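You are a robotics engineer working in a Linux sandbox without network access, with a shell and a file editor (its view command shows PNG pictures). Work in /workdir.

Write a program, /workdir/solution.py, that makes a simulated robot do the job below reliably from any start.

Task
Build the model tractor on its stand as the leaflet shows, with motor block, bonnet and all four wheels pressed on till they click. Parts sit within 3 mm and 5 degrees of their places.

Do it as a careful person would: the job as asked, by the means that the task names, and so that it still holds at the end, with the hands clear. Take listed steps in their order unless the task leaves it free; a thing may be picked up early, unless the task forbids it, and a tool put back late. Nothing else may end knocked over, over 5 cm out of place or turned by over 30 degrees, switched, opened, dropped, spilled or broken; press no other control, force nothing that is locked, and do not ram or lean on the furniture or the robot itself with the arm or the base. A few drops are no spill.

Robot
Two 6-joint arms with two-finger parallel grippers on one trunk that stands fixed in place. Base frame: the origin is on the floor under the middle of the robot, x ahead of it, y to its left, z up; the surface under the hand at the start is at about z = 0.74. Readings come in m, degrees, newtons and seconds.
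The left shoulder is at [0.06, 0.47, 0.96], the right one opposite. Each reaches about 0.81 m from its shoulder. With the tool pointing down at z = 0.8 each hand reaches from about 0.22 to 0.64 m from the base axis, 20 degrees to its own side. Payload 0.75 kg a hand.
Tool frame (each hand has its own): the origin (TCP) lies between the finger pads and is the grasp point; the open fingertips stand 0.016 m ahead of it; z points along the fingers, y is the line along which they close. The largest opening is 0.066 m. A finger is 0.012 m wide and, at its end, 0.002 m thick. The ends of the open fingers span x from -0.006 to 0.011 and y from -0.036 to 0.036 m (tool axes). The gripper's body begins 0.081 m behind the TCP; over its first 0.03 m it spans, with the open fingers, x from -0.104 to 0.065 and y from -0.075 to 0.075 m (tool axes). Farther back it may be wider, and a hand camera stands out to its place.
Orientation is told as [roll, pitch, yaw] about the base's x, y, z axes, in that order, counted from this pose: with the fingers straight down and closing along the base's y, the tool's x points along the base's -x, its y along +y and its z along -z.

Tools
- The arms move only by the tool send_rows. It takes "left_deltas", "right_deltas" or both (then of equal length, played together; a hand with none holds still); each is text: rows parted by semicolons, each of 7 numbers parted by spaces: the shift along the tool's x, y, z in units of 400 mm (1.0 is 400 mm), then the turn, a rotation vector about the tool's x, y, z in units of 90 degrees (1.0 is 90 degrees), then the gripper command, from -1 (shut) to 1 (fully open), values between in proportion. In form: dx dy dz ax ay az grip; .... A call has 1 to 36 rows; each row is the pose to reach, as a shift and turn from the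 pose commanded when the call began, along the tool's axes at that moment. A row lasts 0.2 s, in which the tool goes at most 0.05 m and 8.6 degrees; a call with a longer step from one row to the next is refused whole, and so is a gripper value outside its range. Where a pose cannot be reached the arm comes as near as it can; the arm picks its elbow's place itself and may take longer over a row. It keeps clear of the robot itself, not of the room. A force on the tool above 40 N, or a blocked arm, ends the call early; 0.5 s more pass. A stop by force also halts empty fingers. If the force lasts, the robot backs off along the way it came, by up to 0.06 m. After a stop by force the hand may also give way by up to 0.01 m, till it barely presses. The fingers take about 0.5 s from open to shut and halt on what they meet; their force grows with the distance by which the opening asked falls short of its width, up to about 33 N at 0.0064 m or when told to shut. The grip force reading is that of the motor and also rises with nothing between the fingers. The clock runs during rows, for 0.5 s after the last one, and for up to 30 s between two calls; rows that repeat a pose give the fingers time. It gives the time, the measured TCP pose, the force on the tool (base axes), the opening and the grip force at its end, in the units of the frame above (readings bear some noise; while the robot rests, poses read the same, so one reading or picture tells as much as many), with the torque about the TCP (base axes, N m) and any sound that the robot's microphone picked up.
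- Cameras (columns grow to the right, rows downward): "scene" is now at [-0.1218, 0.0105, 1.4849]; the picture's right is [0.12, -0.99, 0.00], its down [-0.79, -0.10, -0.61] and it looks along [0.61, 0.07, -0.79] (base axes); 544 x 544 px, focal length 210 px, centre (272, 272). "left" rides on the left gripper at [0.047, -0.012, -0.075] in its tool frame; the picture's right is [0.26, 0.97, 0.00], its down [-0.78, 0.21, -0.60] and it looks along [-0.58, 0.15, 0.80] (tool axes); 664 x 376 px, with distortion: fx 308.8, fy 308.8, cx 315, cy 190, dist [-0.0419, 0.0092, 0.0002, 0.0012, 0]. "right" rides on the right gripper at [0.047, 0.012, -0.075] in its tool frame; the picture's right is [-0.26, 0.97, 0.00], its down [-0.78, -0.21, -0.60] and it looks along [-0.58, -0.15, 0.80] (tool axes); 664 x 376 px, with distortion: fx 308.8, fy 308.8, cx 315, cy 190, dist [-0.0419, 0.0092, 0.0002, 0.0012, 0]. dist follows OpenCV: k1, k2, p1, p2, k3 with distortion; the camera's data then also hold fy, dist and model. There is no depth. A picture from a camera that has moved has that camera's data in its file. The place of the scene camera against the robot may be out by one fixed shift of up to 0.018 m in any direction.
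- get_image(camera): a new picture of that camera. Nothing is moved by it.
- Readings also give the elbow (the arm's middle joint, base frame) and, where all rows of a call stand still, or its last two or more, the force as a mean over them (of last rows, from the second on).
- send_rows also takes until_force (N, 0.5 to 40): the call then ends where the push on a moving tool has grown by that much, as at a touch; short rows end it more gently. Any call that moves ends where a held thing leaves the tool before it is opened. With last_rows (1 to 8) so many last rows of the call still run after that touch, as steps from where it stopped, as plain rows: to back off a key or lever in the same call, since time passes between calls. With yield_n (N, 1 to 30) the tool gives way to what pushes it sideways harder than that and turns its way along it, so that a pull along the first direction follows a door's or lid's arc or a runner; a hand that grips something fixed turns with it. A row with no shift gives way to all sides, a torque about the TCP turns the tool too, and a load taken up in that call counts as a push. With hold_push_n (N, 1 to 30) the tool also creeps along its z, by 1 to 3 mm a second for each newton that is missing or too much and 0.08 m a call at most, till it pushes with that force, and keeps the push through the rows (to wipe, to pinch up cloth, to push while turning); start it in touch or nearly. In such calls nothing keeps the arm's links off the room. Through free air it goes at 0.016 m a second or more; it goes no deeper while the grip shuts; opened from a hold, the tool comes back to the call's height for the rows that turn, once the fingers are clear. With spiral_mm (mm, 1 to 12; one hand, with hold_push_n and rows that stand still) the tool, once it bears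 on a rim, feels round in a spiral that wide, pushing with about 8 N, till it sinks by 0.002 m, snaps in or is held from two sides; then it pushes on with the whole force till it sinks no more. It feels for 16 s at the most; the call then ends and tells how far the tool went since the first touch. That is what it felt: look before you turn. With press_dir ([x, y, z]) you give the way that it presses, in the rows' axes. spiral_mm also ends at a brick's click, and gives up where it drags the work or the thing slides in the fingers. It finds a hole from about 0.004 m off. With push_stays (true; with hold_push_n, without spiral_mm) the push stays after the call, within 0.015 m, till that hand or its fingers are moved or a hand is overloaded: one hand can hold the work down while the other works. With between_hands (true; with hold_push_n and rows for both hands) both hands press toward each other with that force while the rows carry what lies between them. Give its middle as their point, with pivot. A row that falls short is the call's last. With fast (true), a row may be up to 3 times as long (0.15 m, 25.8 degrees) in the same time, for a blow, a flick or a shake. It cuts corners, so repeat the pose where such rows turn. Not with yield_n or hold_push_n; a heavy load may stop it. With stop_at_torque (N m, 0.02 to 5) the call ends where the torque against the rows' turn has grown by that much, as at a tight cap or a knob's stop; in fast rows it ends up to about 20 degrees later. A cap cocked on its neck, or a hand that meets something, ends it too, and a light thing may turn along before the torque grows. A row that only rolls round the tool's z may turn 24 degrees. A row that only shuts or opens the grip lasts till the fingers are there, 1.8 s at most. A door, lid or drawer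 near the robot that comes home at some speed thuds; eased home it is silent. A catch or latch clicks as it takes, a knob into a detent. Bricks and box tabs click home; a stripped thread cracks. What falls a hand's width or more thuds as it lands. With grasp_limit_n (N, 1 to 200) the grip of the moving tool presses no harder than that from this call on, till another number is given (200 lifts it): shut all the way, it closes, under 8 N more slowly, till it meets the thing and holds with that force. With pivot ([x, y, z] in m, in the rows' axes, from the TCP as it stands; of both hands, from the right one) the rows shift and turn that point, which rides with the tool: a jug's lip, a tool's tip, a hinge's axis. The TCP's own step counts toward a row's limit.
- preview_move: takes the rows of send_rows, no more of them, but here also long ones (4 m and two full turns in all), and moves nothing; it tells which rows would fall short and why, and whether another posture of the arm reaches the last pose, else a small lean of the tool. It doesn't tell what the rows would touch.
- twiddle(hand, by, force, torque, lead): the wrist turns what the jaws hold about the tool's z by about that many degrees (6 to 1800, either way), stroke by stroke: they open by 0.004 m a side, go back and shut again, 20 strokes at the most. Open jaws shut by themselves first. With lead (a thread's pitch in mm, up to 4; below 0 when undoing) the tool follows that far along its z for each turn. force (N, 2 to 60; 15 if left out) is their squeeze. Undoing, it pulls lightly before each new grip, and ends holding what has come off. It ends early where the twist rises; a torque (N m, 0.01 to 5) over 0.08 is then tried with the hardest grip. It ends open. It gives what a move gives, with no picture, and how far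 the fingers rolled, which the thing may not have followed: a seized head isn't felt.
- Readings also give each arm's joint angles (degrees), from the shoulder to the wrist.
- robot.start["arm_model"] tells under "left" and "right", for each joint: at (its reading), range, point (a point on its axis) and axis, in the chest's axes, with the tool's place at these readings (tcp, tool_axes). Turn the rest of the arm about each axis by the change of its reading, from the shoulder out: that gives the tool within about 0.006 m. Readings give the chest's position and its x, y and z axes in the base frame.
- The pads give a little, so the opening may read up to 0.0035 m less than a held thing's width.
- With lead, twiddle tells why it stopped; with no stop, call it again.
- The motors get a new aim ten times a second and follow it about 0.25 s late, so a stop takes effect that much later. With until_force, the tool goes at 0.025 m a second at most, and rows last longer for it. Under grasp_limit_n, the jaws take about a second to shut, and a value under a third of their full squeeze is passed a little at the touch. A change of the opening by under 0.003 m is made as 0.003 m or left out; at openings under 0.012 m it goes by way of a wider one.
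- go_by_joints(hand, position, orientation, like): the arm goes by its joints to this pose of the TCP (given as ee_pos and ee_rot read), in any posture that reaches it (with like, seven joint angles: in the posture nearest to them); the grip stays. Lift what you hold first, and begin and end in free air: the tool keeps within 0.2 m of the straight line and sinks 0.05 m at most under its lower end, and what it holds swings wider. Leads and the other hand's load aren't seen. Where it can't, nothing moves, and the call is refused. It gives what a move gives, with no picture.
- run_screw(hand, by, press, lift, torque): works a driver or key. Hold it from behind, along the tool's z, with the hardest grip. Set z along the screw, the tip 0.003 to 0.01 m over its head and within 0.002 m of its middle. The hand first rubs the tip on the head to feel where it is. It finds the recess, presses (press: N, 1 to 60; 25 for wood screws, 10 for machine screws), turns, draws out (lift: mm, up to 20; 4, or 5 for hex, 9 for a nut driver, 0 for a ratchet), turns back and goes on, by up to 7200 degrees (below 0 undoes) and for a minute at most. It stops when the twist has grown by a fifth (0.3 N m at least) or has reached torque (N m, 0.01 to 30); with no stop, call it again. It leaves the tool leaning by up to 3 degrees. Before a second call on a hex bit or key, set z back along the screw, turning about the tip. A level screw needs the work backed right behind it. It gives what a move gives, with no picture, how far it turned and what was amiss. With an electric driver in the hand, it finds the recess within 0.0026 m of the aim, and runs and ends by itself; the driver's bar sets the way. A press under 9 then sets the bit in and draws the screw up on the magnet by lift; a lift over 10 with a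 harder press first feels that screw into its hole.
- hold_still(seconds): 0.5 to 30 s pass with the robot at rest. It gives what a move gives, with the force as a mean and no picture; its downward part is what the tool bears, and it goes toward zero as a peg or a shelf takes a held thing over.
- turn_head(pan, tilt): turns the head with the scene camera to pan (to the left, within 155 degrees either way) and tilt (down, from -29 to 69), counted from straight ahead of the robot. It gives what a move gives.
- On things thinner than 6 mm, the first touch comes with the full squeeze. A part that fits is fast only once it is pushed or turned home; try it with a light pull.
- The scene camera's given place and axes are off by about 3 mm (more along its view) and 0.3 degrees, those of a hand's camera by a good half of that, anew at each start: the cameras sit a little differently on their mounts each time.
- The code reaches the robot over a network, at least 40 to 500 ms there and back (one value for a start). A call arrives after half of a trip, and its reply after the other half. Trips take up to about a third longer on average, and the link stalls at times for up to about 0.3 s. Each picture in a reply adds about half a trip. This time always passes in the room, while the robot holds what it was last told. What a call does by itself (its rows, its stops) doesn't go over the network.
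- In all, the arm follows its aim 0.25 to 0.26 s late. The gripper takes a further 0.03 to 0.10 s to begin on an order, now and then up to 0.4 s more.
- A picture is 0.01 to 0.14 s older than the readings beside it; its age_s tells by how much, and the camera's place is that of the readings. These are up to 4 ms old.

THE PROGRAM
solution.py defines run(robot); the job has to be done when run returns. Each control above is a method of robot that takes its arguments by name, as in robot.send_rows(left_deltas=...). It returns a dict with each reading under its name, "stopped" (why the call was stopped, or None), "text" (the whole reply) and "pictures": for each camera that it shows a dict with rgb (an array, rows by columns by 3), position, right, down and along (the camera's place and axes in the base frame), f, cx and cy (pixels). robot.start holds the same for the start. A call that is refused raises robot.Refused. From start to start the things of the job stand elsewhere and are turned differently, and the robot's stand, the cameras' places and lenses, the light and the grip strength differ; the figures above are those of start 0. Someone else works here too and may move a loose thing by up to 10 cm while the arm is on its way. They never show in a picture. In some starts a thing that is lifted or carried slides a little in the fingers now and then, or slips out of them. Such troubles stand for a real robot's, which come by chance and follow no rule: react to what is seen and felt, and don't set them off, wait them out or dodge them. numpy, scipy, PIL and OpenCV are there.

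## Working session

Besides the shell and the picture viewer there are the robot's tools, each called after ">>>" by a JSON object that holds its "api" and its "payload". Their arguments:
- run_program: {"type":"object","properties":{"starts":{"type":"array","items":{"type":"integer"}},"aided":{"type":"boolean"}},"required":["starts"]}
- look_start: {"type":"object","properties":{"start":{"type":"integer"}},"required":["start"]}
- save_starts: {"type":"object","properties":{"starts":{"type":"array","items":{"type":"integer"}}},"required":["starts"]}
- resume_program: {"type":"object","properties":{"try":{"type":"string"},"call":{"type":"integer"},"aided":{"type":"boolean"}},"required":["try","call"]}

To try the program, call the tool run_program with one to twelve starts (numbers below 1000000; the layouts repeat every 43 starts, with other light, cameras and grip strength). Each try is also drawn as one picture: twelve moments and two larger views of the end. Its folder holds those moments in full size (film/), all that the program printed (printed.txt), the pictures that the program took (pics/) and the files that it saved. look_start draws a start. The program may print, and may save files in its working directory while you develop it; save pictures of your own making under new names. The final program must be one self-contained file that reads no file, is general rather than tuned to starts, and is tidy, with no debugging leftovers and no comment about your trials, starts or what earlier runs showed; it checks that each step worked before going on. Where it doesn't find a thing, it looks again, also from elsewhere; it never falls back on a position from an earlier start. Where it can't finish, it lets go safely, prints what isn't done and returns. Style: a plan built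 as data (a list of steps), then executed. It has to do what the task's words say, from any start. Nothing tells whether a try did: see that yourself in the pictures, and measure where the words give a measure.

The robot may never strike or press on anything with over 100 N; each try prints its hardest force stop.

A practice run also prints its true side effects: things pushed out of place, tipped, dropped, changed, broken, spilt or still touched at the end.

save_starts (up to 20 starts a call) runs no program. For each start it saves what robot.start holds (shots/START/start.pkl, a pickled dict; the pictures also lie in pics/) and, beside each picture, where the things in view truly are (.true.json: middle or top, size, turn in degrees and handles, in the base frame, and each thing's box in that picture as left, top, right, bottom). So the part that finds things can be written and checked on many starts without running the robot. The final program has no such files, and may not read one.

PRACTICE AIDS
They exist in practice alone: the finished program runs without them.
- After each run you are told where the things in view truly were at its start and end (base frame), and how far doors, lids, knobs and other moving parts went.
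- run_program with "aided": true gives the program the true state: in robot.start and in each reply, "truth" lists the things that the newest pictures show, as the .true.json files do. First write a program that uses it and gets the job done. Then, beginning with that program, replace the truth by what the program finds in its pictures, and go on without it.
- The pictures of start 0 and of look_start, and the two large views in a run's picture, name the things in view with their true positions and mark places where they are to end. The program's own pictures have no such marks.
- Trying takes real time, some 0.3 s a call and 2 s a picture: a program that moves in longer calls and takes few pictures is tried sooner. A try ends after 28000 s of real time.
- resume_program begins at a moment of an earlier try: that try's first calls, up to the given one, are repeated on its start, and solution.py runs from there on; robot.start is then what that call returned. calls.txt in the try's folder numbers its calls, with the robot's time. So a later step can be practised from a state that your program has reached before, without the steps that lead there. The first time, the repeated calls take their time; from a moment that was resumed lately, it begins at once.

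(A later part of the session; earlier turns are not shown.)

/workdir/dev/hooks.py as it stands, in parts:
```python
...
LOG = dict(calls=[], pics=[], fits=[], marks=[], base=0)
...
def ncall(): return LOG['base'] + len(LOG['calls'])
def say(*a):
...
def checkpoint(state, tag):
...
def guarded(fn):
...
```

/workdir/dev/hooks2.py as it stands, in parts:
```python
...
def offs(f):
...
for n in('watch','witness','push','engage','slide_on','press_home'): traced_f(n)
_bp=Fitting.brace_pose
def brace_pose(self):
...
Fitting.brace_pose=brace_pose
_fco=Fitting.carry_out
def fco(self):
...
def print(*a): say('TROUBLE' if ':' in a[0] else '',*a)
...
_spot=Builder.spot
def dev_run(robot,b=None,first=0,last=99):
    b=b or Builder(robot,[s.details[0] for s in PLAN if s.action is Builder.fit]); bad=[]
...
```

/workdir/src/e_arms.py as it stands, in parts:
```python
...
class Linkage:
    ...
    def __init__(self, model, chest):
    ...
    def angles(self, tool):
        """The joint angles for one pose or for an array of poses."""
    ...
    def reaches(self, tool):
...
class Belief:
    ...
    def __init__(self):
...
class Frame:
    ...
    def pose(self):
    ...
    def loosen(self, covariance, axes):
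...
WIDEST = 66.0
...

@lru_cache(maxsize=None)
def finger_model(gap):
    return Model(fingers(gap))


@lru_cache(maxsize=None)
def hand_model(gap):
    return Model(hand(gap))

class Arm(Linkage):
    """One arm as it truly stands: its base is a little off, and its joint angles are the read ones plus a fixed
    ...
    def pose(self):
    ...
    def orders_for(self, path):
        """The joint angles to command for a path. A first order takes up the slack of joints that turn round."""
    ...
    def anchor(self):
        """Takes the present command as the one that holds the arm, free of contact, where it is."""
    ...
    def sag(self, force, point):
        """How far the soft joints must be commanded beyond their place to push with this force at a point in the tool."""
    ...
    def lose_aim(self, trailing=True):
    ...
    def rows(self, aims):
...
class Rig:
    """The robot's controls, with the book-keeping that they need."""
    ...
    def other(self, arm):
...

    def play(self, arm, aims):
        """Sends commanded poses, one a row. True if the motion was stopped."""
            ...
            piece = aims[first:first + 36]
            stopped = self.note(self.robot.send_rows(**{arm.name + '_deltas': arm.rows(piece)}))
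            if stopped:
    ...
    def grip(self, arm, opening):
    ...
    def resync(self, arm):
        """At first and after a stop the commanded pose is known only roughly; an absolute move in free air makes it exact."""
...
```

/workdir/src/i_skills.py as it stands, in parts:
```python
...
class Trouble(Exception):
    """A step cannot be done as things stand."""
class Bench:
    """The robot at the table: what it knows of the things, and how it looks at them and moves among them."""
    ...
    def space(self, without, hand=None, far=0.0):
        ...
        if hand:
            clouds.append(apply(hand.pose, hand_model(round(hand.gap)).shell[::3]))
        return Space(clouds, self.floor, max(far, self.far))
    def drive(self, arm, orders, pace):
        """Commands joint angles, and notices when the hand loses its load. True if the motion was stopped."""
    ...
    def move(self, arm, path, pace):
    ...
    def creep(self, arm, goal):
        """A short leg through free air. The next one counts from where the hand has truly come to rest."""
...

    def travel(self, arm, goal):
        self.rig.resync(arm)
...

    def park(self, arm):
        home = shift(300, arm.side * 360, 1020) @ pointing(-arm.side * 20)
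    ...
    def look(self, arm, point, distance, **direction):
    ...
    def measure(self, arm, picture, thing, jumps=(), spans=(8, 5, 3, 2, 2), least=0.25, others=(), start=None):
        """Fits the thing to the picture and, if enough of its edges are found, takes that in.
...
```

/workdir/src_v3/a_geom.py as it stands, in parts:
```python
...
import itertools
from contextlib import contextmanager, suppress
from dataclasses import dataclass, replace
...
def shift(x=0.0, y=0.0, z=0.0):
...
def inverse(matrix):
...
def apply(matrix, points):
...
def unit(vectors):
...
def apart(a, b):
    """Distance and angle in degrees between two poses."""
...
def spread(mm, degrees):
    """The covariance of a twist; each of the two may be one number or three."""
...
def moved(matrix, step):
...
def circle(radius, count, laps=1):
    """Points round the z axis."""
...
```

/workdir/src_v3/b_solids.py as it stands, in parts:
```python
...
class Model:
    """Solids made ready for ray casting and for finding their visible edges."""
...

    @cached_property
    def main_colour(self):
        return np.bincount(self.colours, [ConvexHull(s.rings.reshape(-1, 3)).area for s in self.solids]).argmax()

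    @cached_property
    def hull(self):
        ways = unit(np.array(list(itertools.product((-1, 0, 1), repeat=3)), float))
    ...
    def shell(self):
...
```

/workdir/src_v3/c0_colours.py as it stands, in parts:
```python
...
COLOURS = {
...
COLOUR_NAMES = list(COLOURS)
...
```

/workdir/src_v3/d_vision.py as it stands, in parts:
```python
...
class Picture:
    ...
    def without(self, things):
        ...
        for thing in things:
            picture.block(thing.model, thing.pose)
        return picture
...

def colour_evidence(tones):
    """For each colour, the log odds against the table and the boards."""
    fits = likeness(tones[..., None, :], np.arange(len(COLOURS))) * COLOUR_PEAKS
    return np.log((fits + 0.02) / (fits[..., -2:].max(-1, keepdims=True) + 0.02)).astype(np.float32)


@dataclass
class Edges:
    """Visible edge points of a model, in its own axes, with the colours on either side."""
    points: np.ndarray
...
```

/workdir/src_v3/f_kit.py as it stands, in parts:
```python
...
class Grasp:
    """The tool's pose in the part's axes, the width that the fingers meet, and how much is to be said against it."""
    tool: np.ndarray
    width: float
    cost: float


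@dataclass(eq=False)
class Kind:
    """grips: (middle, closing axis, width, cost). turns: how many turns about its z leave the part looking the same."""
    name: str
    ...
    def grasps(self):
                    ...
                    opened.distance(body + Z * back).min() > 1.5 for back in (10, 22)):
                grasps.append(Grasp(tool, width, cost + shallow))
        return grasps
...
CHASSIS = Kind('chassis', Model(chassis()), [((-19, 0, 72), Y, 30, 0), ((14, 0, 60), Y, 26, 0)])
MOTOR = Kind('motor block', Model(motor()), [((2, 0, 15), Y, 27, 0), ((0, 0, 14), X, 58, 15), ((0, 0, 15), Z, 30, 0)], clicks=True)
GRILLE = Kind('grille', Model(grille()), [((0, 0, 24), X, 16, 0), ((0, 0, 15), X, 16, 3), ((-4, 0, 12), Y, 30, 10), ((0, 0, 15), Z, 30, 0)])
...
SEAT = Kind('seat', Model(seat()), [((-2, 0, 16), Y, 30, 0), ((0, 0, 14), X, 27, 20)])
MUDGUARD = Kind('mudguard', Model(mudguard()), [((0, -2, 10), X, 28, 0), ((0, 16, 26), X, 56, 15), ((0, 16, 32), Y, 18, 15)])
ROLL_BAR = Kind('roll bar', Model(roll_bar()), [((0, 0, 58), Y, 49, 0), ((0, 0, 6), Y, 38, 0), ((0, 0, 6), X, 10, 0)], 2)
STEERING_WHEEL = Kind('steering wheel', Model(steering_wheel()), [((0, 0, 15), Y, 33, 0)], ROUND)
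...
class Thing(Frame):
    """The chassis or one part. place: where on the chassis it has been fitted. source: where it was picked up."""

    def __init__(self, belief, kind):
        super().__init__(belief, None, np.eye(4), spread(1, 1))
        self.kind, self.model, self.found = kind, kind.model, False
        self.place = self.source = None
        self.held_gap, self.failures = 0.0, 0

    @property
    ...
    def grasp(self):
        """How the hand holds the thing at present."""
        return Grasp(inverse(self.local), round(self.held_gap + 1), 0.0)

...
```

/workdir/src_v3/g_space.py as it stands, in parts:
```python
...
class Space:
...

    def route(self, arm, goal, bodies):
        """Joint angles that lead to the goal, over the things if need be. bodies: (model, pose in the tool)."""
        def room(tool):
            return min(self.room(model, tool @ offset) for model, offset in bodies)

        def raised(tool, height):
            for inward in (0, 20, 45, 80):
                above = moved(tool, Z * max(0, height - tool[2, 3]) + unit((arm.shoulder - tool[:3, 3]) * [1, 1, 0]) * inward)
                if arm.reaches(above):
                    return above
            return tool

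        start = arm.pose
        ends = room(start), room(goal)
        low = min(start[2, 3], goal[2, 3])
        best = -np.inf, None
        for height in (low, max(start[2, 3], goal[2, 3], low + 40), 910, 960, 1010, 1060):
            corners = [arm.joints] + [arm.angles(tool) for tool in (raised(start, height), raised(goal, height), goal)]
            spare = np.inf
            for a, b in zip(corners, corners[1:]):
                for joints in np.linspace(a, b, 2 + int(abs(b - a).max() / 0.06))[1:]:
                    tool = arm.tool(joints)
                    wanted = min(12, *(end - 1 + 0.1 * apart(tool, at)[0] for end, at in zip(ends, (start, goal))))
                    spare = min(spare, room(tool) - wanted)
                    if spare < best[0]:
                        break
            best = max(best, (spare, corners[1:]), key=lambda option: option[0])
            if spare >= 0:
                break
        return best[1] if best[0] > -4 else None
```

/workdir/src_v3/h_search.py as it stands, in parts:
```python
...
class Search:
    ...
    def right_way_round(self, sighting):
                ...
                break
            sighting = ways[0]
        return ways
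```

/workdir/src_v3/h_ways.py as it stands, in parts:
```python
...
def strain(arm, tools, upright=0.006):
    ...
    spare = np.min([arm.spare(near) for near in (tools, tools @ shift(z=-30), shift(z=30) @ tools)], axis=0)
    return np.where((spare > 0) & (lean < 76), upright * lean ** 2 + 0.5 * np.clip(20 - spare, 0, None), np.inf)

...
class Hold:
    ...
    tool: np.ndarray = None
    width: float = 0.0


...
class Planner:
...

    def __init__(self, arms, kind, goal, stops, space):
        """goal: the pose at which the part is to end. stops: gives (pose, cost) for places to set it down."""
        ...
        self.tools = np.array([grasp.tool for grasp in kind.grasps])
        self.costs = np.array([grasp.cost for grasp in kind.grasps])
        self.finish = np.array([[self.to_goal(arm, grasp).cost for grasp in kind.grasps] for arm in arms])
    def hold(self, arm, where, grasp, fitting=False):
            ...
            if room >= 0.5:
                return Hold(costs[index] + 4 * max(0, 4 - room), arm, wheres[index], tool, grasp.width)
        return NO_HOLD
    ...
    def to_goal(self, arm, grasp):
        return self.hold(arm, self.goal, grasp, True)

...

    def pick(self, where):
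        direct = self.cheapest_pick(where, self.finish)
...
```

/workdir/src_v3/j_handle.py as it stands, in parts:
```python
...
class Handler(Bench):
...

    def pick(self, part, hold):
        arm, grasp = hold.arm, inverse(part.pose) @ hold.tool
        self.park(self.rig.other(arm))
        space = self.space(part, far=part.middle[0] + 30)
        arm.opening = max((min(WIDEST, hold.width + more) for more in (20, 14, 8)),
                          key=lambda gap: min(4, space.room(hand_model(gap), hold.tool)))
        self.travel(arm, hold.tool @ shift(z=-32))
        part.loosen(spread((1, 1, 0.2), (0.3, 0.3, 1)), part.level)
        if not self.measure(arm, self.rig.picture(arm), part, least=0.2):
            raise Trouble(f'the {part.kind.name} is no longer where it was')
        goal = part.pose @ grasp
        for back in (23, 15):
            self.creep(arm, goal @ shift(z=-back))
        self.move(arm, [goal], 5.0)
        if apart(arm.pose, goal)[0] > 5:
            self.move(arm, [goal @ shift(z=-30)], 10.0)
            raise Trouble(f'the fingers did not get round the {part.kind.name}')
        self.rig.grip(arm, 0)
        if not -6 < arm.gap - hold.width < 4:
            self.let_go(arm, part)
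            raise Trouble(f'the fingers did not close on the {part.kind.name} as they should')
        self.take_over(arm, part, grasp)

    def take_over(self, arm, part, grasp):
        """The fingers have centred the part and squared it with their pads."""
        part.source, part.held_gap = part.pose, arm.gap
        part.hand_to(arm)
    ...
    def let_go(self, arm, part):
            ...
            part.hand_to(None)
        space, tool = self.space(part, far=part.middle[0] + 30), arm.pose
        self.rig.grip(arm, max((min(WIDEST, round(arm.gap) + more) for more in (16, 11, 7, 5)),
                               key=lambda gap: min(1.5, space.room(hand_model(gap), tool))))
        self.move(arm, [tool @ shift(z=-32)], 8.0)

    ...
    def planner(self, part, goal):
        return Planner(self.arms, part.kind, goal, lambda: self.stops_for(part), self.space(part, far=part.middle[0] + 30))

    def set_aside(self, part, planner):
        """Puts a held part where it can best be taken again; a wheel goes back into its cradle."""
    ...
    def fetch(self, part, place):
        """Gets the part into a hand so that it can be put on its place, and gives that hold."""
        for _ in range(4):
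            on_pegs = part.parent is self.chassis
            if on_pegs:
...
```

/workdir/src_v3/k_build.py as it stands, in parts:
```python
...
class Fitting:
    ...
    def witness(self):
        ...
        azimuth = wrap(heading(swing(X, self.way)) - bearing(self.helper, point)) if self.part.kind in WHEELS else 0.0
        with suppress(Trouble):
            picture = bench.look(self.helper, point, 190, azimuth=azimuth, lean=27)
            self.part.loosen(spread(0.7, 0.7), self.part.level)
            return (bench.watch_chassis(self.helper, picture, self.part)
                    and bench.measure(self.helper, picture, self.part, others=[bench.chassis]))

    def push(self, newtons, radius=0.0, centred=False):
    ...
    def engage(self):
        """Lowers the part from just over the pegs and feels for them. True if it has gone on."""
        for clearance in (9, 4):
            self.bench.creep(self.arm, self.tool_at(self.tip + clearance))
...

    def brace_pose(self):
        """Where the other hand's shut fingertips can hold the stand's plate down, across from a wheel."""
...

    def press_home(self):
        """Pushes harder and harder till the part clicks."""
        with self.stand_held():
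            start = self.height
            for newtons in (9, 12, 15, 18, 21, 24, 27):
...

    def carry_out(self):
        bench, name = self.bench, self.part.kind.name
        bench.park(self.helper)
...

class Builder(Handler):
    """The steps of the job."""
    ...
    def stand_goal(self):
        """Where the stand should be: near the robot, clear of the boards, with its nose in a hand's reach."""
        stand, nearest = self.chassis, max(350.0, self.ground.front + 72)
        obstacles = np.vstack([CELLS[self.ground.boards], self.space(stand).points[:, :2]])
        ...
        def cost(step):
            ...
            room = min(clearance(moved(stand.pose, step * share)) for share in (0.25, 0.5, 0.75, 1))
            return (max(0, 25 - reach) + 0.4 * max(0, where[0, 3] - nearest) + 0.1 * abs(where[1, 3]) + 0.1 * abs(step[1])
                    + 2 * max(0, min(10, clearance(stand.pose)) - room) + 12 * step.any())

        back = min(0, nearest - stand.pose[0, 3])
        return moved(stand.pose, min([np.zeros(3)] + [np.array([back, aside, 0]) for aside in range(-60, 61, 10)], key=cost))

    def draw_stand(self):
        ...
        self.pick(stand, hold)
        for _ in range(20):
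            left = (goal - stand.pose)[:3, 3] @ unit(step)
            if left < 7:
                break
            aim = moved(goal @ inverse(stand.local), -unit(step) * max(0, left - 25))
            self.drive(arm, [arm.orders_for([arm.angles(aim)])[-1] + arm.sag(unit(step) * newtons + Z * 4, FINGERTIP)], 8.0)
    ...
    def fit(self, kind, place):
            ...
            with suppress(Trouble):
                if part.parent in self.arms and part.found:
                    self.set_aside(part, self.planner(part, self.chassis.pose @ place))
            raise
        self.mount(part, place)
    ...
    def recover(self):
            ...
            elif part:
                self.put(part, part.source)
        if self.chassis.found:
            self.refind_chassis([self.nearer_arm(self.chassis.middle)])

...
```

```bash
cd /workdir && cat > /tmp/p1.py <<'EOF'
import re
def sub(f,a,b,n=1):
    s=open('src/'+f).read(); assert s.count(a)>=1,(f,a); assert n!=1 or s.count(a)==1,(f,a,s.count(a)); open('src/'+f,'w').write(s.replace(a,b))
def between(f,a,b,new):
    s=open('src/'+f).read(); i=s.index(a); j=s.index(b,i) if b else len(s); open('src/'+f,'w').write(s[:i]+new+s[j:])
EOF
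cat > /tmp/e1.py <<'EOF'
exec(open('/tmp/p1.py').read())
between('g_space.py','    def route(',None,'''    def route(self, arm, goal, bodies):
        """Joint angles that lead to the goal, and by how much that way falls short of being roomy. If need be the
        hand backs out, rises over the things and comes in along its fingers. bodies: (model, pose in the tool)."""
        def room(tool):
            return min(self.room(model, tool @ offset) for model, offset in bodies)

        def raised(tool, height):
            inward = unit((arm.shoulder - tool[:3, 3]) * [1, 1, 0])
            options = (moved(tool, Z * max(0, height - tool[2, 3]) + inward * mm) for mm in (0, 20, 45, 80))
            return next(filter(arm.reaches, options), tool)

        @lru_cache(maxsize=None)
        def shortfall(a, b):
            worst = 0.0
            for joints in np.linspace(a, b, 2 + int(abs(np.subtract(b, a)).max() / 0.045))[1:]:
                tool = arm.tool(joints)
                wanted = min(12, *(end - 1 + 0.1 * apart(tool, at)[0] for end, at in zip(rooms, ends)))
                free = room(tool)
                if free < min(wanted - 2, 3):
                    return np.inf
                worst = max(worst, wanted - free)
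            return worst

        ends = start, _ = arm.pose, goal
        rooms, ways = [room(end) for end in ends], []
        exits = [[end, *filter(arm.reaches, (end @ shift(z=-35), end @ shift(z=-90)))] for end in ends]
        for out, back in itertools.product(*exits):
            low, high = sorted((out[2, 3], back[2, 3]))
            for height in (low, max(high, low + 40), 910, 960, 1010, 1060):
                tools = [start, out, raised(out, height), raised(back, height), back, goal]
                tools = [start] + [b for a, b in zip(tools, tools[1:]) if not np.allclose(a, b)]
                length = sum(apart(a, b)[0] + 30 for a, b in zip(tools, tools[1:]))
                ways.append((length, [tuple(arm.angles(tool)) for tool in tools]))
        best = None, np.inf
        for _, corners in sorted(ways):
            worst = 0.0
            for leg in zip(corners, corners[1:]):
                worst = worst if worst >= best[1] else max(worst, shortfall(*leg))
            if worst < best[1]:
                best = list(np.array(corners[1:] or corners)), worst
            if worst < 1:
                break
        return best
''')
sub('e_arms.py','''class Arm(Linkage):''','''@lru_cache(maxsize=None)
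def hand_cloud():
    """Points round a hand, however far it is open, with a margin."""
    return Model([replace(solid, radius=7.0) for solid in hand(WIDEST) + fingers(20)]).shell[::3]


class Arm(Linkage):''')
sub('i_skills.py','apply(hand.pose, hand_model(round(hand.gap)).shell[::3])','apply(hand.pose, hand_cloud())')
between('i_skills.py','    def travel(','    def park(','''    def route(self, arm, goal):
        load = self.load(arm)
        bodies = [(hand_model(round(max(arm.gap, arm.opening))), np.eye(4))] + ([(load.model, load.local)] if load else [])
        return self.space(load, self.rig.other(arm), max(arm.pose[0, 3], goal[0, 3]) + 40).route(arm, goal, bodies)

    def travel(self, arm, goal):
        self.rig.resync(arm)
        path, shortfall = self.route(arm, goal)
        if path is None:
            raise Trouble('there is no free way for the hand')
        arm.trim = np.zeros(6)
        pace = 10.0 if shortfall > 3 else 28.0 if self.load(arm) else 42.0
        if self.drive(arm, arm.orders_for(path), pace) or apart(arm.pose, goal)[0] > 22:
            arm.lose_aim()
            raise Trouble('the hand was held up on its way')
        arm.anchor()

    def back_off(self, arm):
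        """Draws a hand that is close to something back along its fingers."""
        behind = arm.pose @ shift(z=-30)
        if self.space(self.load(arm)).room(hand_model(round(arm.gap)), arm.pose) < 10 and arm.reaches(behind):
            self.move(arm, [behind], 6.0)

''')
# the plate counts as ground
between('d_vision.py','def colour_evidence','@dataclass\nclass Edges','''def colour_evidence(tones):
    """For each colour, the log odds against the table, the boards and the stand's plate."""
    fits = likeness(tones[..., None, :], np.arange(len(COLOURS))) * COLOUR_PEAKS
    plate = np.array(COLOUR_NAMES) == 'blue'
    ground = np.maximum(fits[..., -2:].max(-1, keepdims=True), fits[..., plate] * ~plate)
    return np.log((fits + 0.02) / (ground + 0.02)).astype(np.float32)


''')
sub('d_vision.py','picture.block(thing.model, thing.pose)','picture.block(thing.screen, thing.pose)')
sub('f_kit.py','''    """The chassis or one part. place: where on the chassis it has been fitted. source: where it was picked up."""''',
'''    """The chassis or one part. place: where on the chassis it has been fitted. source: where it was picked up.
    screen: as much of it as can hide a part. shunned: the grasps with which it could not be fitted."""''')
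sub('f_kit.py','''        self.kind, self.model, self.found = kind, kind.model, False
        self.place = self.source = None
        self.held_gap, self.failures = 0.0, 0
''','''        self.kind, self.model, self.screen, self.found = kind, kind.model, kind.model, False
        self.place = self.source = self.taken_by = None
        self.held_gap, self.failures, self.shunned = 0.0, 0, []
''')
sub('f_kit.py',"return Grasp(inverse(self.local), round(self.held_gap + 1), 0.0)","return replace(self.taken_by, tool=inverse(self.local))")
sub('f_kit.py','''    """The tool's pose in the part's axes, the width that the fingers meet, and how much is to be said against it."""
    tool: np.ndarray
    width: float
    cost: float
''','''    """The tool's pose in the part's axes, the width that the fingers meet, and how much is to be said against it.
    A grasp that is not fit for building serves only to turn the part over."""
    tool: np.ndarray
    width: float
    cost: float
    builds: bool
''')
sub('f_kit.py','''    """grips: (middle, closing axis, width, cost). turns''','''    """grips: (middle, closing axis, width, cost); one that costs 20 or more is not fit for building.
    turns''')
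sub('f_kit.py',"Grasp(tool, width, cost + shallow)","Grasp(tool, width, cost + shallow, cost < 20)")
sub('f_kit.py',"((0, 0, 14), X, 58, 15)","((0, 0, 14), X, 58, 20)")
sub('f_kit.py',"((0, 16, 26), X, 56, 15), ((0, 16, 32), Y, 18, 15)","((0, 16, 26), X, 56, 60), ((0, 16, 32), Y, 18, 50)")
sub('f_kit.py',"[((0, 0, 58), Y, 49, 0), ((0, 0, 6), Y, 38, 0), ((0, 0, 6), X, 10, 0)], 2)","[((0, 0, 58), Y, 49, 15), ((0, 0, 29), Y, 38, 5), ((0, 0, 6), Y, 38, 0),\n                                              ((0, 0, 6), X, 10, 0)], 2)")
sub('h_search.py','''            sighting = ways[0]
        return ways''','''            sighting = ways[0]
        distinct = self.kind.unlike([way.pose for way in ways], 30)
        return [way for way in ways if any(way.pose is where for where in distinct)]''')
# planner
sub('h_ways.py',"upright * lean ** 2 + 0.5 * np.clip(20 - spare, 0, None), np.inf)","upright * lean ** 2 + np.interp(spare, (0, 8, 20), (30, 6, 0)), np.inf)")
sub('h_ways.py',"    width: float = 0.0\n","    grasp: Grasp = None\n")
sub('h_ways.py',"arm, wheres[index], tool, grasp.width)","arm, wheres[index], tool, grasp)")
sub('h_ways.py','''    def __init__(self, arms, kind, goal, stops, space):''','''    def __init__(self, arms, kind, goal, stops, space, shunned):''')
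sub('h_ways.py',"self.costs = np.array([grasp.cost for grasp in kind.grasps])","self.costs = np.array([grasp.cost + sum(max(0, 30 - 0.6 * apart(grasp.tool, bad.tool)[1]) for bad in shunned)\n                               for grasp in kind.grasps])")
sub('h_ways.py',"return self.hold(arm, self.goal, grasp, True)","return self.hold(arm, self.goal, grasp, True) if grasp.builds else NO_HOLD")
# handler
sub('j_handle.py',"self.space(part, far=part.middle[0] + 30))\n\n    def set_aside","self.space(part, far=part.middle[0] + 30),\n                       part.shunned)\n\n    def set_aside")
between('j_handle.py','    def pick(','    def take_over(','''    def pick(self, part, hold):
        arm, grasp, name = hold.arm, inverse(part.pose) @ hold.tool, part.kind.name
        self.park(self.rig.other(arm))
        space = self.space(part, far=part.middle[0] + 30)
        arm.opening = max((min(WIDEST, hold.grasp.width + more) for more in (20, 14, 8)),
                          key=lambda gap: min(4, space.room(hand_model(gap), hold.tool)))
        self.travel(arm, hold.tool @ shift(z=-32))
        picture = self.rig.picture(arm)
        part.loosen(spread((1, 1, 0.2), (0.3, 0.3, 1)), part.level)
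        nudges = [moved(part.pose, step) for step in (0 * X, *circle(5, 6))]
        if not self.measure(arm, picture, part, nudges, least=0.2, others=[self.chassis] * (part is not self.chassis)):
            raise Trouble(f'the {name} is no longer where it was')
        goal, part.taken_by = part.pose @ grasp, hold.grasp
        for back in (23, 15):
            self.creep(arm, goal @ shift(z=-back))
        self.move(arm, [goal], 5.0)
        if (inverse(goal) @ arm.pose)[2, 3] < -5:
            self.move(arm, [goal @ shift(z=-30)], 10.0)
            raise Trouble(f'the fingers did not get round the {name}')
        self.rig.grip(arm, 0)
        if not -6 < arm.gap - hold.grasp.width < 4:
            self.let_go(arm, part)
            raise Trouble(f'the fingers did not close on the {name} as they should')
        self.take_over(arm, part, grasp)

''')
sub('j_handle.py',"for _ in range(4):\n            on_pegs","for _ in range(6):\n            on_pegs")
EOF
python3 /tmp/e1.py && python3 dev/build.py && grep -n "def sub\|hold.width\|\.width" src/*.py dev/hooks2.py | head -20
```

```text
built 2330 lines
src/d_vision.py:11:        self.height, self.width = self.rgb.shape[:2]
src/d_vision.py:18:        self.blocked = np.full((self.height, self.width), np.inf, np.float32)
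src/d_vision.py:37:        u = np.clip(np.rint(pixels[..., 0]).astype(int), 0, self.width - 1)
src/d_vision.py:39:        inside = (u >= margin) & (u < self.width - margin) & (v >= margin) & (v < self.height - margin)
src/d_vision.py:47:        right, bottom = np.minimum(corners.max(0) + 8, (self.width, self.height)).astype(int)
src/d_vision.py:72:        return np.mgrid[step // 2:self.height:step, step // 2:self.width:step][::-1].transpose(1, 2, 0)
src/h_ways.py:44:        hand = hand_model(min(WIDEST, grasp.width + (4 if fitting else 8)))
src/h_ways.py:68:            lowest = (tools[:, index, 2, :3] @ hand_model(min(WIDEST, grasp.width + 8)).extremes.T).min(1)
src/j_handle.py:13:        arm.opening = max((min(WIDEST, hold.grasp.width + more) for more in (20, 14, 8)),
src/j_handle.py:29:        if not -6 < arm.gap - hold.grasp.width < 4:
dev/hooks2.py:5:    if isinstance(x,Hold): return f'Hold({x.cost:.0f} {x.arm.name} w{x.width} tcp{x.tool[:3,3].round()} z{x.tool[:3,2].round(2)} x{x.tool[:3,0].round(1)} inpart z{(inverse(x.where)@x.tool)[:3,2].round(1)} y{(inverse(x.where)@x.tool)[:3,1].round(1)} p{(inverse(x.where)@x.tool)[:3,3].round()})' if x.arm else 'NOHOLD'
```

```bash
cd /workdir && cat > /tmp/e2.py <<'EOF'
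exec(open('/tmp/p1.py').read())
between('e_arms.py','@lru_cache(maxsize=None)\ndef hand_cloud','class Arm(Linkage)','''@lru_cache(maxsize=None)
def hand_cloud(gap):
    """Points round a hand, with a margin."""
    return np.vstack([hand_model(gap).shell[first::8] + 7 * way for first, way in enumerate((X, -X, Y, -Y, Z, -Z))])


''')
sub('i_skills.py','hand_cloud()','hand_cloud(round(hand.gap, -1))')
sub('d_vision.py','picture.block(thing.screen, thing.pose)','picture.block(thing.model.without_plate, thing.pose)')
sub('b_solids.py','''    @cached_property
    def main_colour''','''    @cached_property
    def without_plate(self):
        return Model([solid for solid in self.solids if solid.colour != 'blue'])

    @cached_property
    def main_colour''')
sub('f_kit.py',"    screen: as much of it as can hide a part. shunned:","    shunned:")
sub('f_kit.py',"self.kind, self.model, self.screen, self.found = kind, kind.model, kind.model, False","self.kind, self.model, self.found = kind, kind.model, False")
# stand
sub('k_build.py',"stand, nearest = self.chassis, max(350.0, self.ground.front + 72)","stand, nearest = self.chassis, max(350.0, self.ground.front + 88)")
sub('k_build.py',"0.4 * max(0, where[0, 3] - nearest)","0.4 * abs(where[0, 3] - nearest)")
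sub('k_build.py','''        back = min(0, nearest - stand.pose[0, 3])
        return moved(stand.pose, min([np.zeros(3)] + [np.array([back, aside, 0]) for aside in range(-60, 61, 10)], key=cost))
''','''        steps = [(min(0, x - stand.pose[0, 3]), aside, 0) for x in (nearest, max(350, nearest - 14)) for aside in range(-60, 61, 10)]
        return moved(stand.pose, min(np.array([(0, 0, 0), *steps]), key=cost))
''')
sub('k_build.py','''            if left < 7:
                break
            aim = moved(goal @ inverse(stand.local), -unit(step) * max(0, left - 25))''','''            if left < 8:
                break
            aim = moved(goal @ inverse(stand.local), -unit(step) * max(left / 2, left - 22))''')
sub('k_build.py',"for _ in range(20):\n            left","for _ in range(30):\n            left")
# fitting
sub('k_build.py','''        with suppress(Trouble):
            picture = bench.look(self.helper, point, 190, azimuth=azimuth, lean=27)
            self.part.loosen(spread(0.7, 0.7), self.part.level)
            return (bench.watch_chassis(self.helper, picture, self.part)
                    and bench.measure(self.helper, picture, self.part, others=[bench.chassis]))
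''','''        seen = False
        with suppress(Trouble):
            picture = bench.look(self.helper, point, 190, azimuth=azimuth, lean=27)
            self.part.loosen(spread(0.7, 0.7), self.part.level)
            seen = (bench.watch_chassis(self.helper, picture, self.part)
                    and bench.measure(self.helper, picture, self.part, others=[bench.chassis]))
        bench.park(self.helper)
        return seen
''')
between('k_build.py','    def brace_pose(','    def press_home(','''    def brace_poses(self):
        """Where the other hand's shut fingertips can hold the stand's plate down, across from a wheel; the best first."""
        chassis, (x, y) = self.bench.chassis, self.place[:2, 3]
        tools, costs = [], []
        for along in (0, 25, -25, 50, -50, 75, -75):
            spot = apply(chassis.pose, (np.clip(x + along, -92, 92), -np.sign(y) * 52, 8))
            for turned in itertools.product(range(0, 360, 30), (0, 15, 30, 45), range(0, 360, 45)):
                tools.append(shift(*spot) @ pointing(*turned) @ shift(*-FINGERTIP))
                costs.append(0.3 * abs(along) + max(0, self.bench.ground.front + 10 - spot[0]))
        costs, space = costs + strain(self.helper, np.array(tools), 0.01), self.bench.space(None, self.arm)
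        for index in np.argsort(costs)[:np.isfinite(costs).sum()]:
            lifted = moved(tools[index], Z * 10)
            if all(space.room(hand_model(0), lifted @ shift(z=-back)) > 7 for back in (0, 30, 70)):
                yield tools[index]

    @contextmanager
    def stand_held(self):
        """A wheel is pressed on from the side, so meanwhile the other hand keeps the stand from sliding."""
        bench, helper = self.bench, self.helper
        self.rig.grip(helper, 0)
        for tool in itertools.islice(self.brace_poses(), 0, 40, 5):
            near = moved(tool, Z * 12) @ shift(z=-16)
            if bench.route(helper, near)[1] < 5:
                break
        else:
            yield
            return
        bench.travel(helper, near)
        bench.creep(helper, moved(tool, Z * 10))
        bench.move(helper, [moved(tool, -Z * 2)], 4.0)
        bench.drive(helper, [helper.orders_for([helper.joints])[-1] + helper.sag(self.way * 4 - Z * 18, FINGERTIP)], 6.0)
        try:
            yield
        finally:
            bench.move(helper, [helper.pose, moved(tool, Z * 10), near], 8.0)

''')
sub('k_build.py',"        with self.stand_held():\n","        with self.stand_held() if self.part.kind in WHEELS and not self.clicked else nullcontext():\n")
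sub('a_geom.py',"contextmanager, suppress","contextmanager, nullcontext, suppress")
between('k_build.py','''    def carry_out(self):
        bench, name''','class Builder(Handler)','''    def draw_back(self):
        """Takes the part straight off the pegs."""
        self.bench.move(self.arm, [moved(self.arm.pose, self.way * max(0, self.tip + 15 - self.height))], 5.0)
        self.rig.resync(self.arm)
        self.arm.anchor()

    def carry_out(self):
        bench, name = self.bench, self.part.kind.name
        bench.park(self.helper)
        bench.travel(self.arm, self.tool_at(self.tip + 20))
        for attempt in range(3):
            seen = self.watch()
            if attempt or not seen or self.part.kind is REAR_WHEEL:
                seen = self.witness() or seen
            if not seen:
                raise Trouble('the chassis is not where it was')
            with suppress(Trouble):
                if self.engage() and self.slide_on() and (not self.part.kind.clicks or self.press_home()):
                    return
            if self.part.parent is not self.arm:
                break
            self.draw_back()
        raise Trouble(f'the {name} does not go on')


''')
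sub('k_build.py',"for clearance in (9, 4):","for clearance in (11, 4):")
sub('k_build.py','''                if part.parent in self.arms and part.found:
''','''                if part.parent in self.arms and part.found:
                    part.shunned.append(part.taken_by)
''')
sub('k_build.py','''                self.put(part, part.source)
        if self.chassis.found:''','''                self.put(part, part.source)
            self.back_off(arm)
        if self.chassis.found:''')
sub('e_arms.py','''    def play(self, arm, aims):''','''    def play(self, arm, aims, **manner):''')
sub('e_arms.py',"self.robot.send_rows(**{arm.name + '_deltas': arm.rows(piece)})","self.robot.send_rows(**{arm.name + '_deltas': arm.rows(piece)}, **manner)")
EOF
python3 /tmp/e2.py && python3 - <<'EOF'
s=open('/workdir/dev/hooks2.py').read()
s=s.replace("w{x.width}","w{x.grasp.width}")
i=s.index("_bp=Fitting.brace_pose"); j=s.index("_fco=Fitting")
s=s[:i]+'''_bp=Fitting.brace_poses
def brace_poses(self):
    for i,t in enumerate(_bp(self)):
        if i%5==0: say('   brace',apply(inverse(self.bench.chassis.pose)@t,FINGERTIP).round(),t[:3,2].round(2))
        yield t
Fitting.brace_poses=brace_poses
_route=Bench.route
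def route(self,arm,goal):
    t=time.process_time(); p,s=_route(self,arm,goal); t=time.process_time()-t
    if s>1 or t>3: say('   route',arm.name,goal[:3,3].round(),'legs',None if p is None else len(p),'short',float(s),'cpu %.1f'%t)
    return p,s
Bench.route=route
_travel=Bench.travel
def travel(self,arm,goal):
    try: _travel(self,arm,goal)
    finally: LOG['marks'].append(('travel',ncall(),arm.name,(arm.pose-goal)[:3,3]))
Bench.travel=travel
'''+s[j:]
i=s.index("def dev_run")
s=s[:i]+'''class TimeUp(Exception): pass
CAP=2600
_note=Rig.note
def note(self,reply):
    if reply.get('time_s',0)>CAP: raise TimeUp()
    return _note(self,reply)
Rig.note=note
def dev_run(robot,b=None,first=0,last=99,most=2):
    b=b or Builder(robot,[s.details[0] for s in PLAN if s.action is Builder.fit]); bad=[]
    try:
        for i,step in list(enumerate(PLAN))[first:last]:
            say('=====',i,step.name)
            if step.action is Builder.check_all and bad: break
            if not b.carry_out(step):
                bad.append(step.name); say('FAILED',step.name)
                if i<3 or len(bad)>=most: break
            checkpoint(b,str(i))
        b.withdraw()
    except TimeUp: bad.append('TIME UP')
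    say('END',bad); builtins.print('END',bad)
'''
open('/workdir/dev/hooks2.py','w').write(s)
EOF
cat > dev/x6.py <<'EOF'
Builder.spot=quick_spot
ATTEMPTS=2
RNG=np.random.default_rng(int(time.time()*1000)%100000)
def spiral(f,width,force):
    arm=f.arm
    for c in (11,4): f.bench.creep(arm,f.tool_at(f.tip+c))
    f.bench.move(arm,[f.tool_at(f.tip+0.5)],3.0)
    say('    before',offs(f)); t=LOG['t']
    d=-f.way@arm.pose[:3,:3]
    f.rig.play(arm,[arm.aim]*2,hold_push_n=force,spiral_mm=width,press_dir=[float(x) for x in d])
    say('    after',offs(f),'dt',LOG['t']-t,'F',np.round(LOG['last'][arm.name+'_ft_force']))
    arm.lose_aim(); f.rig.resync(arm); say('    resynced',offs(f),arm.aim_exact)
    return f.height<=f.tip-2.5
_co=Fitting.carry_out
def trials(f):
    b=f.bench; b.park(f.helper); b.travel(f.arm,f.tool_at(f.tip+20)); place=f.place
    checkpoint((b,f),'hover')
    for mag,width,force in ((0,4,4),(2,4,4),(3,5,4),(2,4,8),(3.5,6,8)):
        if f.clicked: break
        f.watch(); a=RNG.uniform(0,6.28); f.place=place@shift(mag*np.cos(a),mag*np.sin(a),0)
        ok=spiral(f,width,force); f.place=place
        say('TRIAL',f.part.kind.name,mag,width,force,ok,offs(f))
        if not f.clicked: f.draw_back()
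    if not f.clicked: _co(f)
Fitting.carry_out=trials
run=guarded(lambda r: dev_run(r,last=4))
EOF
python3 dev/build.py hooks2.py x6.py
```

```text
built 2545 lines
```

>>> {"api": "run_program", "payload": {"starts": [2,3,19,23], "aided": true}}

```text
start 2: the program ran to its end; ended at 892 s after 340 calls; force stops 0; side effects: none; picture: runs/014_start2/film.png
truly, at the start (base frame, m): tractor chassis on its stand middle [0.468, -0.015, 0.784], turned -90.0 degrees; radiator grille middle [0.417, 0.139, 0.764], turned 150.0 degrees; dash and fuel tank middle [0.389, 0.267, 0.771], turned 162.0 degrees; steering wheel middle [0.487, -0.192, 0.757], turned 178.0 degrees; exhaust stack middle [0.634, -0.143, 0.764], turned 113.0 degrees; air cleaner middle [0.443, -0.265, 0.76], turned -90.0 degrees; brown tractor seat middle [0.524, 0.272, 0.766], turned -112.0 degrees; roll bar middle [0.353, -0.182, 0.789], turned -90.0 degrees; front ballast middle [0.391, 0.191, 0.758], turned 35.0 degrees; mudguard middle [0.343, 0.141, 0.766], turned -80.0 degrees; mudguard middle [0.312, -0.229, 0.766], turned 163.0 degrees; grey motor block middle [0.597, 0.29, 0.763], turned 62.0 degrees; teal bonnet middle [0.595, -0.251, 0.76], turned -164.0 degrees; rear tractor wheel middle [0.478, 0.322, 0.791], turned 0.0 degrees; front tractor wheel middle [0.373, 0.326, 0.773], turned -2.0 degrees; rear tractor wheel middle [0.463, -0.361, 0.791], turned 3.0 degrees
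truly, at the end (base frame, m): tractor chassis on its stand middle [0.349, -0.016, 0.784], turned -91.0 degrees; radiator grille middle [0.469, 0.158, 0.764], turned 89.0 degrees; dash and fuel tank middle [0.389, 0.267, 0.771], turned 162.0 degrees; steering wheel middle [0.487, -0.192, 0.757], turned 178.0 degrees; exhaust stack middle [0.634, -0.143, 0.764], turned 113.0 degrees; air cleaner middle [0.443, -0.265, 0.76], turned -90.0 degrees; brown tractor seat middle [0.524, 0.272, 0.766], turned -112.0 degrees; roll bar middle [0.353, -0.182, 0.789], turned -90.0 degrees; front ballast middle [0.391, 0.191, 0.758], turned 35.0 degrees; mudguard middle [0.343, 0.141, 0.766], turned -80.0 degrees; mudguard middle [0.312, -0.229, 0.766], turned 163.0 degrees; grey motor block middle [0.326, -0.016, 0.825], turned -91.0 degrees; teal bonnet middle [0.595, -0.251, 0.76], turned -164.0 degrees; rear tractor wheel middle [0.478, 0.322, 0.791], turned -3.0 degrees; front tractor wheel middle [0.373, 0.326, 0.773], turned -3.0 degrees; rear tractor wheel middle [0.463, -0.361, 0.791], turned 3.0 degrees
END ['fit the grille']

start 3: the program ran to its end; ended at 631 s after 254 calls; force stops 0; side effects: none; picture: runs/014_start3/film.png
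truly, at the start (base frame, m): tractor chassis on its stand middle [0.543, 0.013, 0.784], turned 84.0 degrees; radiator grille middle [0.397, 0.112, 0.764], turned 67.0 degrees; dash and fuel tank middle [0.557, 0.236, 0.771], turned 61.0 degrees; steering wheel middle [0.532, -0.171, 0.757], turned 53.0 degrees; exhaust stack middle [0.637, -0.121, 0.764], turned -110.0 degrees; air cleaner middle [0.507, -0.23, 0.76], turned -115.0 degrees; brown tractor seat middle [0.436, 0.271, 0.766], turned -34.0 degrees; roll bar middle [0.403, -0.182, 0.789], turned -90.0 degrees; front ballast middle [0.346, 0.162, 0.758], turned -5.0 degrees; mudguard middle [0.366, 0.275, 0.766], turned -91.0 degrees; mudguard middle [0.356, -0.276, 0.766], turned 12.0 degrees; grey motor block middle [0.607, 0.313, 0.763], turned 135.0 degrees; teal bonnet middle [0.601, -0.25, 0.76], turned 73.0 degrees; rear tractor wheel middle [0.503, 0.329, 0.791], turned 6.0 degrees; front tractor wheel middle [0.398, 0.322, 0.773], turned 4.0 degrees; rear tractor wheel middle [0.513, -0.361, 0.791], turned 3.0 degrees
truly, at the end (base frame, m): tractor chassis on its stand middle [0.378, -0.045, 0.784], turned 83.0 degrees; radiator grille middle [0.442, -0.053, 0.821], turned 83.0 degrees; dash and fuel tank middle [0.557, 0.236, 0.771], turned 61.0 degrees; steering wheel middle [0.532, -0.171, 0.757], turned 53.0 degrees; exhaust stack middle [0.637, -0.121, 0.764], turned -110.0 degrees; air cleaner middle [0.507, -0.23, 0.76], turned -115.0 degrees; brown tractor seat middle [0.436, 0.271, 0.766], turned -34.0 degrees; roll bar middle [0.403, -0.182, 0.789], turned -90.0 degrees; front ballast middle [0.346, 0.162, 0.758], turned -5.0 degrees; mudguard middle [0.366, 0.275, 0.766],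 turned -91.0 degrees; mudguard middle [0.356, -0.276, 0.766], turned 12.0 degrees; grey motor block middle [0.401, -0.047, 0.825], turned 83.0 degrees; teal bonnet middle [0.601, -0.25, 0.76], turned 73.0 degrees; rear tractor wheel middle [0.503, 0.328, 0.791], turned 5.0 degrees; front tractor wheel middle [0.398, 0.322, 0.773], turned 3.0 degrees; rear tractor wheel middle [0.513, -0.361, 0.791], turned 3.0 degrees
END []

start 19: the program ran to its end; ended at 688 s after 254 calls; force stops 0; side effects: none; picture: runs/014_start19/film.png
truly, at the start (base frame, m): tractor chassis on its stand middle [0.418, 0.035, 0.784], turned -90.0 degrees; radiator grille middle [0.384, 0.209, 0.764], turned -176.0 degrees; dash and fuel tank middle [0.473, 0.262, 0.771], turned 51.0 degrees; steering wheel middle [0.412, -0.113, 0.757], turned 93.0 degrees; exhaust stack middle [0.584, -0.088, 0.764], turned -175.0 degrees; air cleaner middle [0.4, -0.171, 0.76], turned 77.0 degrees; brown tractor seat middle [0.36, 0.257, 0.766], turned 45.0 degrees; roll bar middle [0.303, -0.132, 0.789], turned -90.0 degrees; front ballast middle [0.444, 0.16, 0.758], turned 126.0 degrees; mudguard middle [0.288, 0.287, 0.766], turned -97.0 degrees; mudguard middle [0.339, -0.242, 0.766], turned 118.0 degrees; grey motor block middle [0.51, 0.342, 0.763], turned -19.0 degrees; teal bonnet middle [0.542, -0.265, 0.76], turned 10.0 degrees; rear tractor wheel middle [0.435, 0.366, 0.791], turned -3.0 degrees; front tractor wheel middle [0.33, 0.372, 0.773], turned -4.0 degrees; rear tractor wheel middle [0.413, -0.311, 0.791], turned 6.0 degrees
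truly, at the end (base frame, m): tractor chassis on its stand middle [0.417, 0.036, 0.784], turned -90.0 degrees; radiator grille middle [0.353, 0.036, 0.821], turned -90.0 degrees; dash and fuel tank middle [0.473, 0.262, 0.771], turned 51.0 degrees; steering wheel middle [0.412, -0.113, 0.757], turned 93.0 degrees; exhaust stack middle [0.584, -0.088, 0.764], turned -175.0 degrees; air cleaner middle [0.4, -0.171, 0.76], turned 77.0 degrees; brown tractor seat middle [0.36, 0.257, 0.766], turned 45.0 degrees; roll bar middle [0.303, -0.132, 0.789], turned -90.0 degrees; front ballast middle [0.444, 0.16, 0.758], turned 126.0 degrees; mudguard middle [0.288, 0.287, 0.766], turned -97.0 degrees; mudguard middle [0.339, -0.242, 0.766], turned 118.0 degrees; grey motor block middle [0.394, 0.036, 0.825], turned -90.0 degrees; teal bonnet middle [0.542, -0.265, 0.76], turned 10.0 degrees; rear tractor wheel middle [0.435, 0.366, 0.791], turned -5.0 degrees; front tractor wheel middle [0.33, 0.372, 0.773], turned -5.0 degrees; rear tractor wheel middle [0.413, -0.311, 0.791], turned 6.0 degrees
truly, parts that move: right rear tractor axle turns from 0 (shut) to 360 (open) degrees: 0 at the start, 0 to 0 on the way, 0 at the end; right front tractor axle turns from 0 (shut) to 360 (open) degrees: -0 at the start, -0 to -0 on the way, -0 at the end
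END []

start 23: the program ran to its end; ended at 773 s after 290 calls; force stops 0; side effects: none; picture: runs/014_start23/film.png
truly, at the start (base frame, m): tractor chassis on its stand middle [0.468, -0.015, 0.784], turned -90.0 degrees; radiator grille middle [0.416, 0.129, 0.764], turned -154.0 degrees; dash and fuel tank middle [0.496, 0.236, 0.771], turned 134.0 degrees; steering wheel middle [0.456, -0.274, 0.757], turned -144.0 degrees; exhaust stack middle [0.634, -0.216, 0.764], turned -77.0 degrees; air cleaner middle [0.527, -0.283, 0.76], turned -41.0 degrees; brown tractor seat middle [0.329, 0.178, 0.766], turned 157.0 degrees; roll bar middle [0.353, -0.182, 0.789], turned -90.0 degrees; front ballast middle [0.348, 0.258, 0.758], turned 12.0 degrees; mudguard middle [0.497, 0.137, 0.766], turned -158.0 degrees; mudguard middle [0.308, -0.291, 0.766], turned 176.0 degrees; grey motor block middle [0.627, 0.235, 0.754], turned -95.0 degrees; teal bonnet middle [0.672, -0.277, 0.751], turned 75.0 degrees; rear tractor wheel middle [0.451, 0.316, 0.791], turned 8.0 degrees; front tractor wheel middle [0.347, 0.303, 0.773], turned 7.0 degrees; rear tractor wheel middle [0.463, -0.361, 0.791], turned 4.0 degrees
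truly, at the end (base frame, m): tractor chassis on its stand middle [0.359, -0.017, 0.784], turned -92.0 degrees; radiator grille middle [0.318, 0.384, 0.755], turned 91.0 degrees; dash and fuel tank middle [0.496, 0.236, 0.771], turned 134.0 degrees; steering wheel middle [0.456, -0.274, 0.757], turned -144.0 degrees; exhaust stack middle [0.634, -0.216, 0.764], turned -77.0 degrees; air cleaner middle [0.527, -0.283, 0.76], turned -41.0 degrees; brown tractor seat middle [0.329, 0.178, 0.766], turned 157.0 degrees; roll bar middle [0.353, -0.182, 0.789], turned -90.0 degrees; front ballast middle [0.348, 0.258, 0.758], turned 12.0 degrees; mudguard middle [0.497, 0.137, 0.766], turned -158.0 degrees; mudguard middle [0.308, -0.291, 0.766], turned 176.0 degrees; grey motor block middle [0.336, -0.017, 0.825], turned -91.0 degrees; teal bonnet middle [0.672, -0.277, 0.751], turned 75.0 degrees; rear tractor wheel middle [0.451, 0.316, 0.791], turned 10.0 degrees; front tractor wheel middle [0.347, 0.303, 0.773], turned 7.0 degrees; rear tractor wheel middle [0.463, -0.361, 0.791], turned 4.0 degrees
truly, parts that move: right front tractor axle turns from 0 (shut) to 360 (open) degrees: -0 at the start, -0 to -0 on the way, 0 at the end; right rear tractor axle turns from 0 (shut) to 360 (open) degrees: 0 at the start, 0 to 0 on the way, 0 at the end; left front tractor axle turns from 0 (shut) to 360 (open) degrees: -0 at the start, -0 to -0 on the way, -0 at the end; left rear tractor axle turns from 0 (shut) to 360 (open) degrees: -0 at the start, -0 to -0 on the way, -0 at the end
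END ['fit the grille']
```

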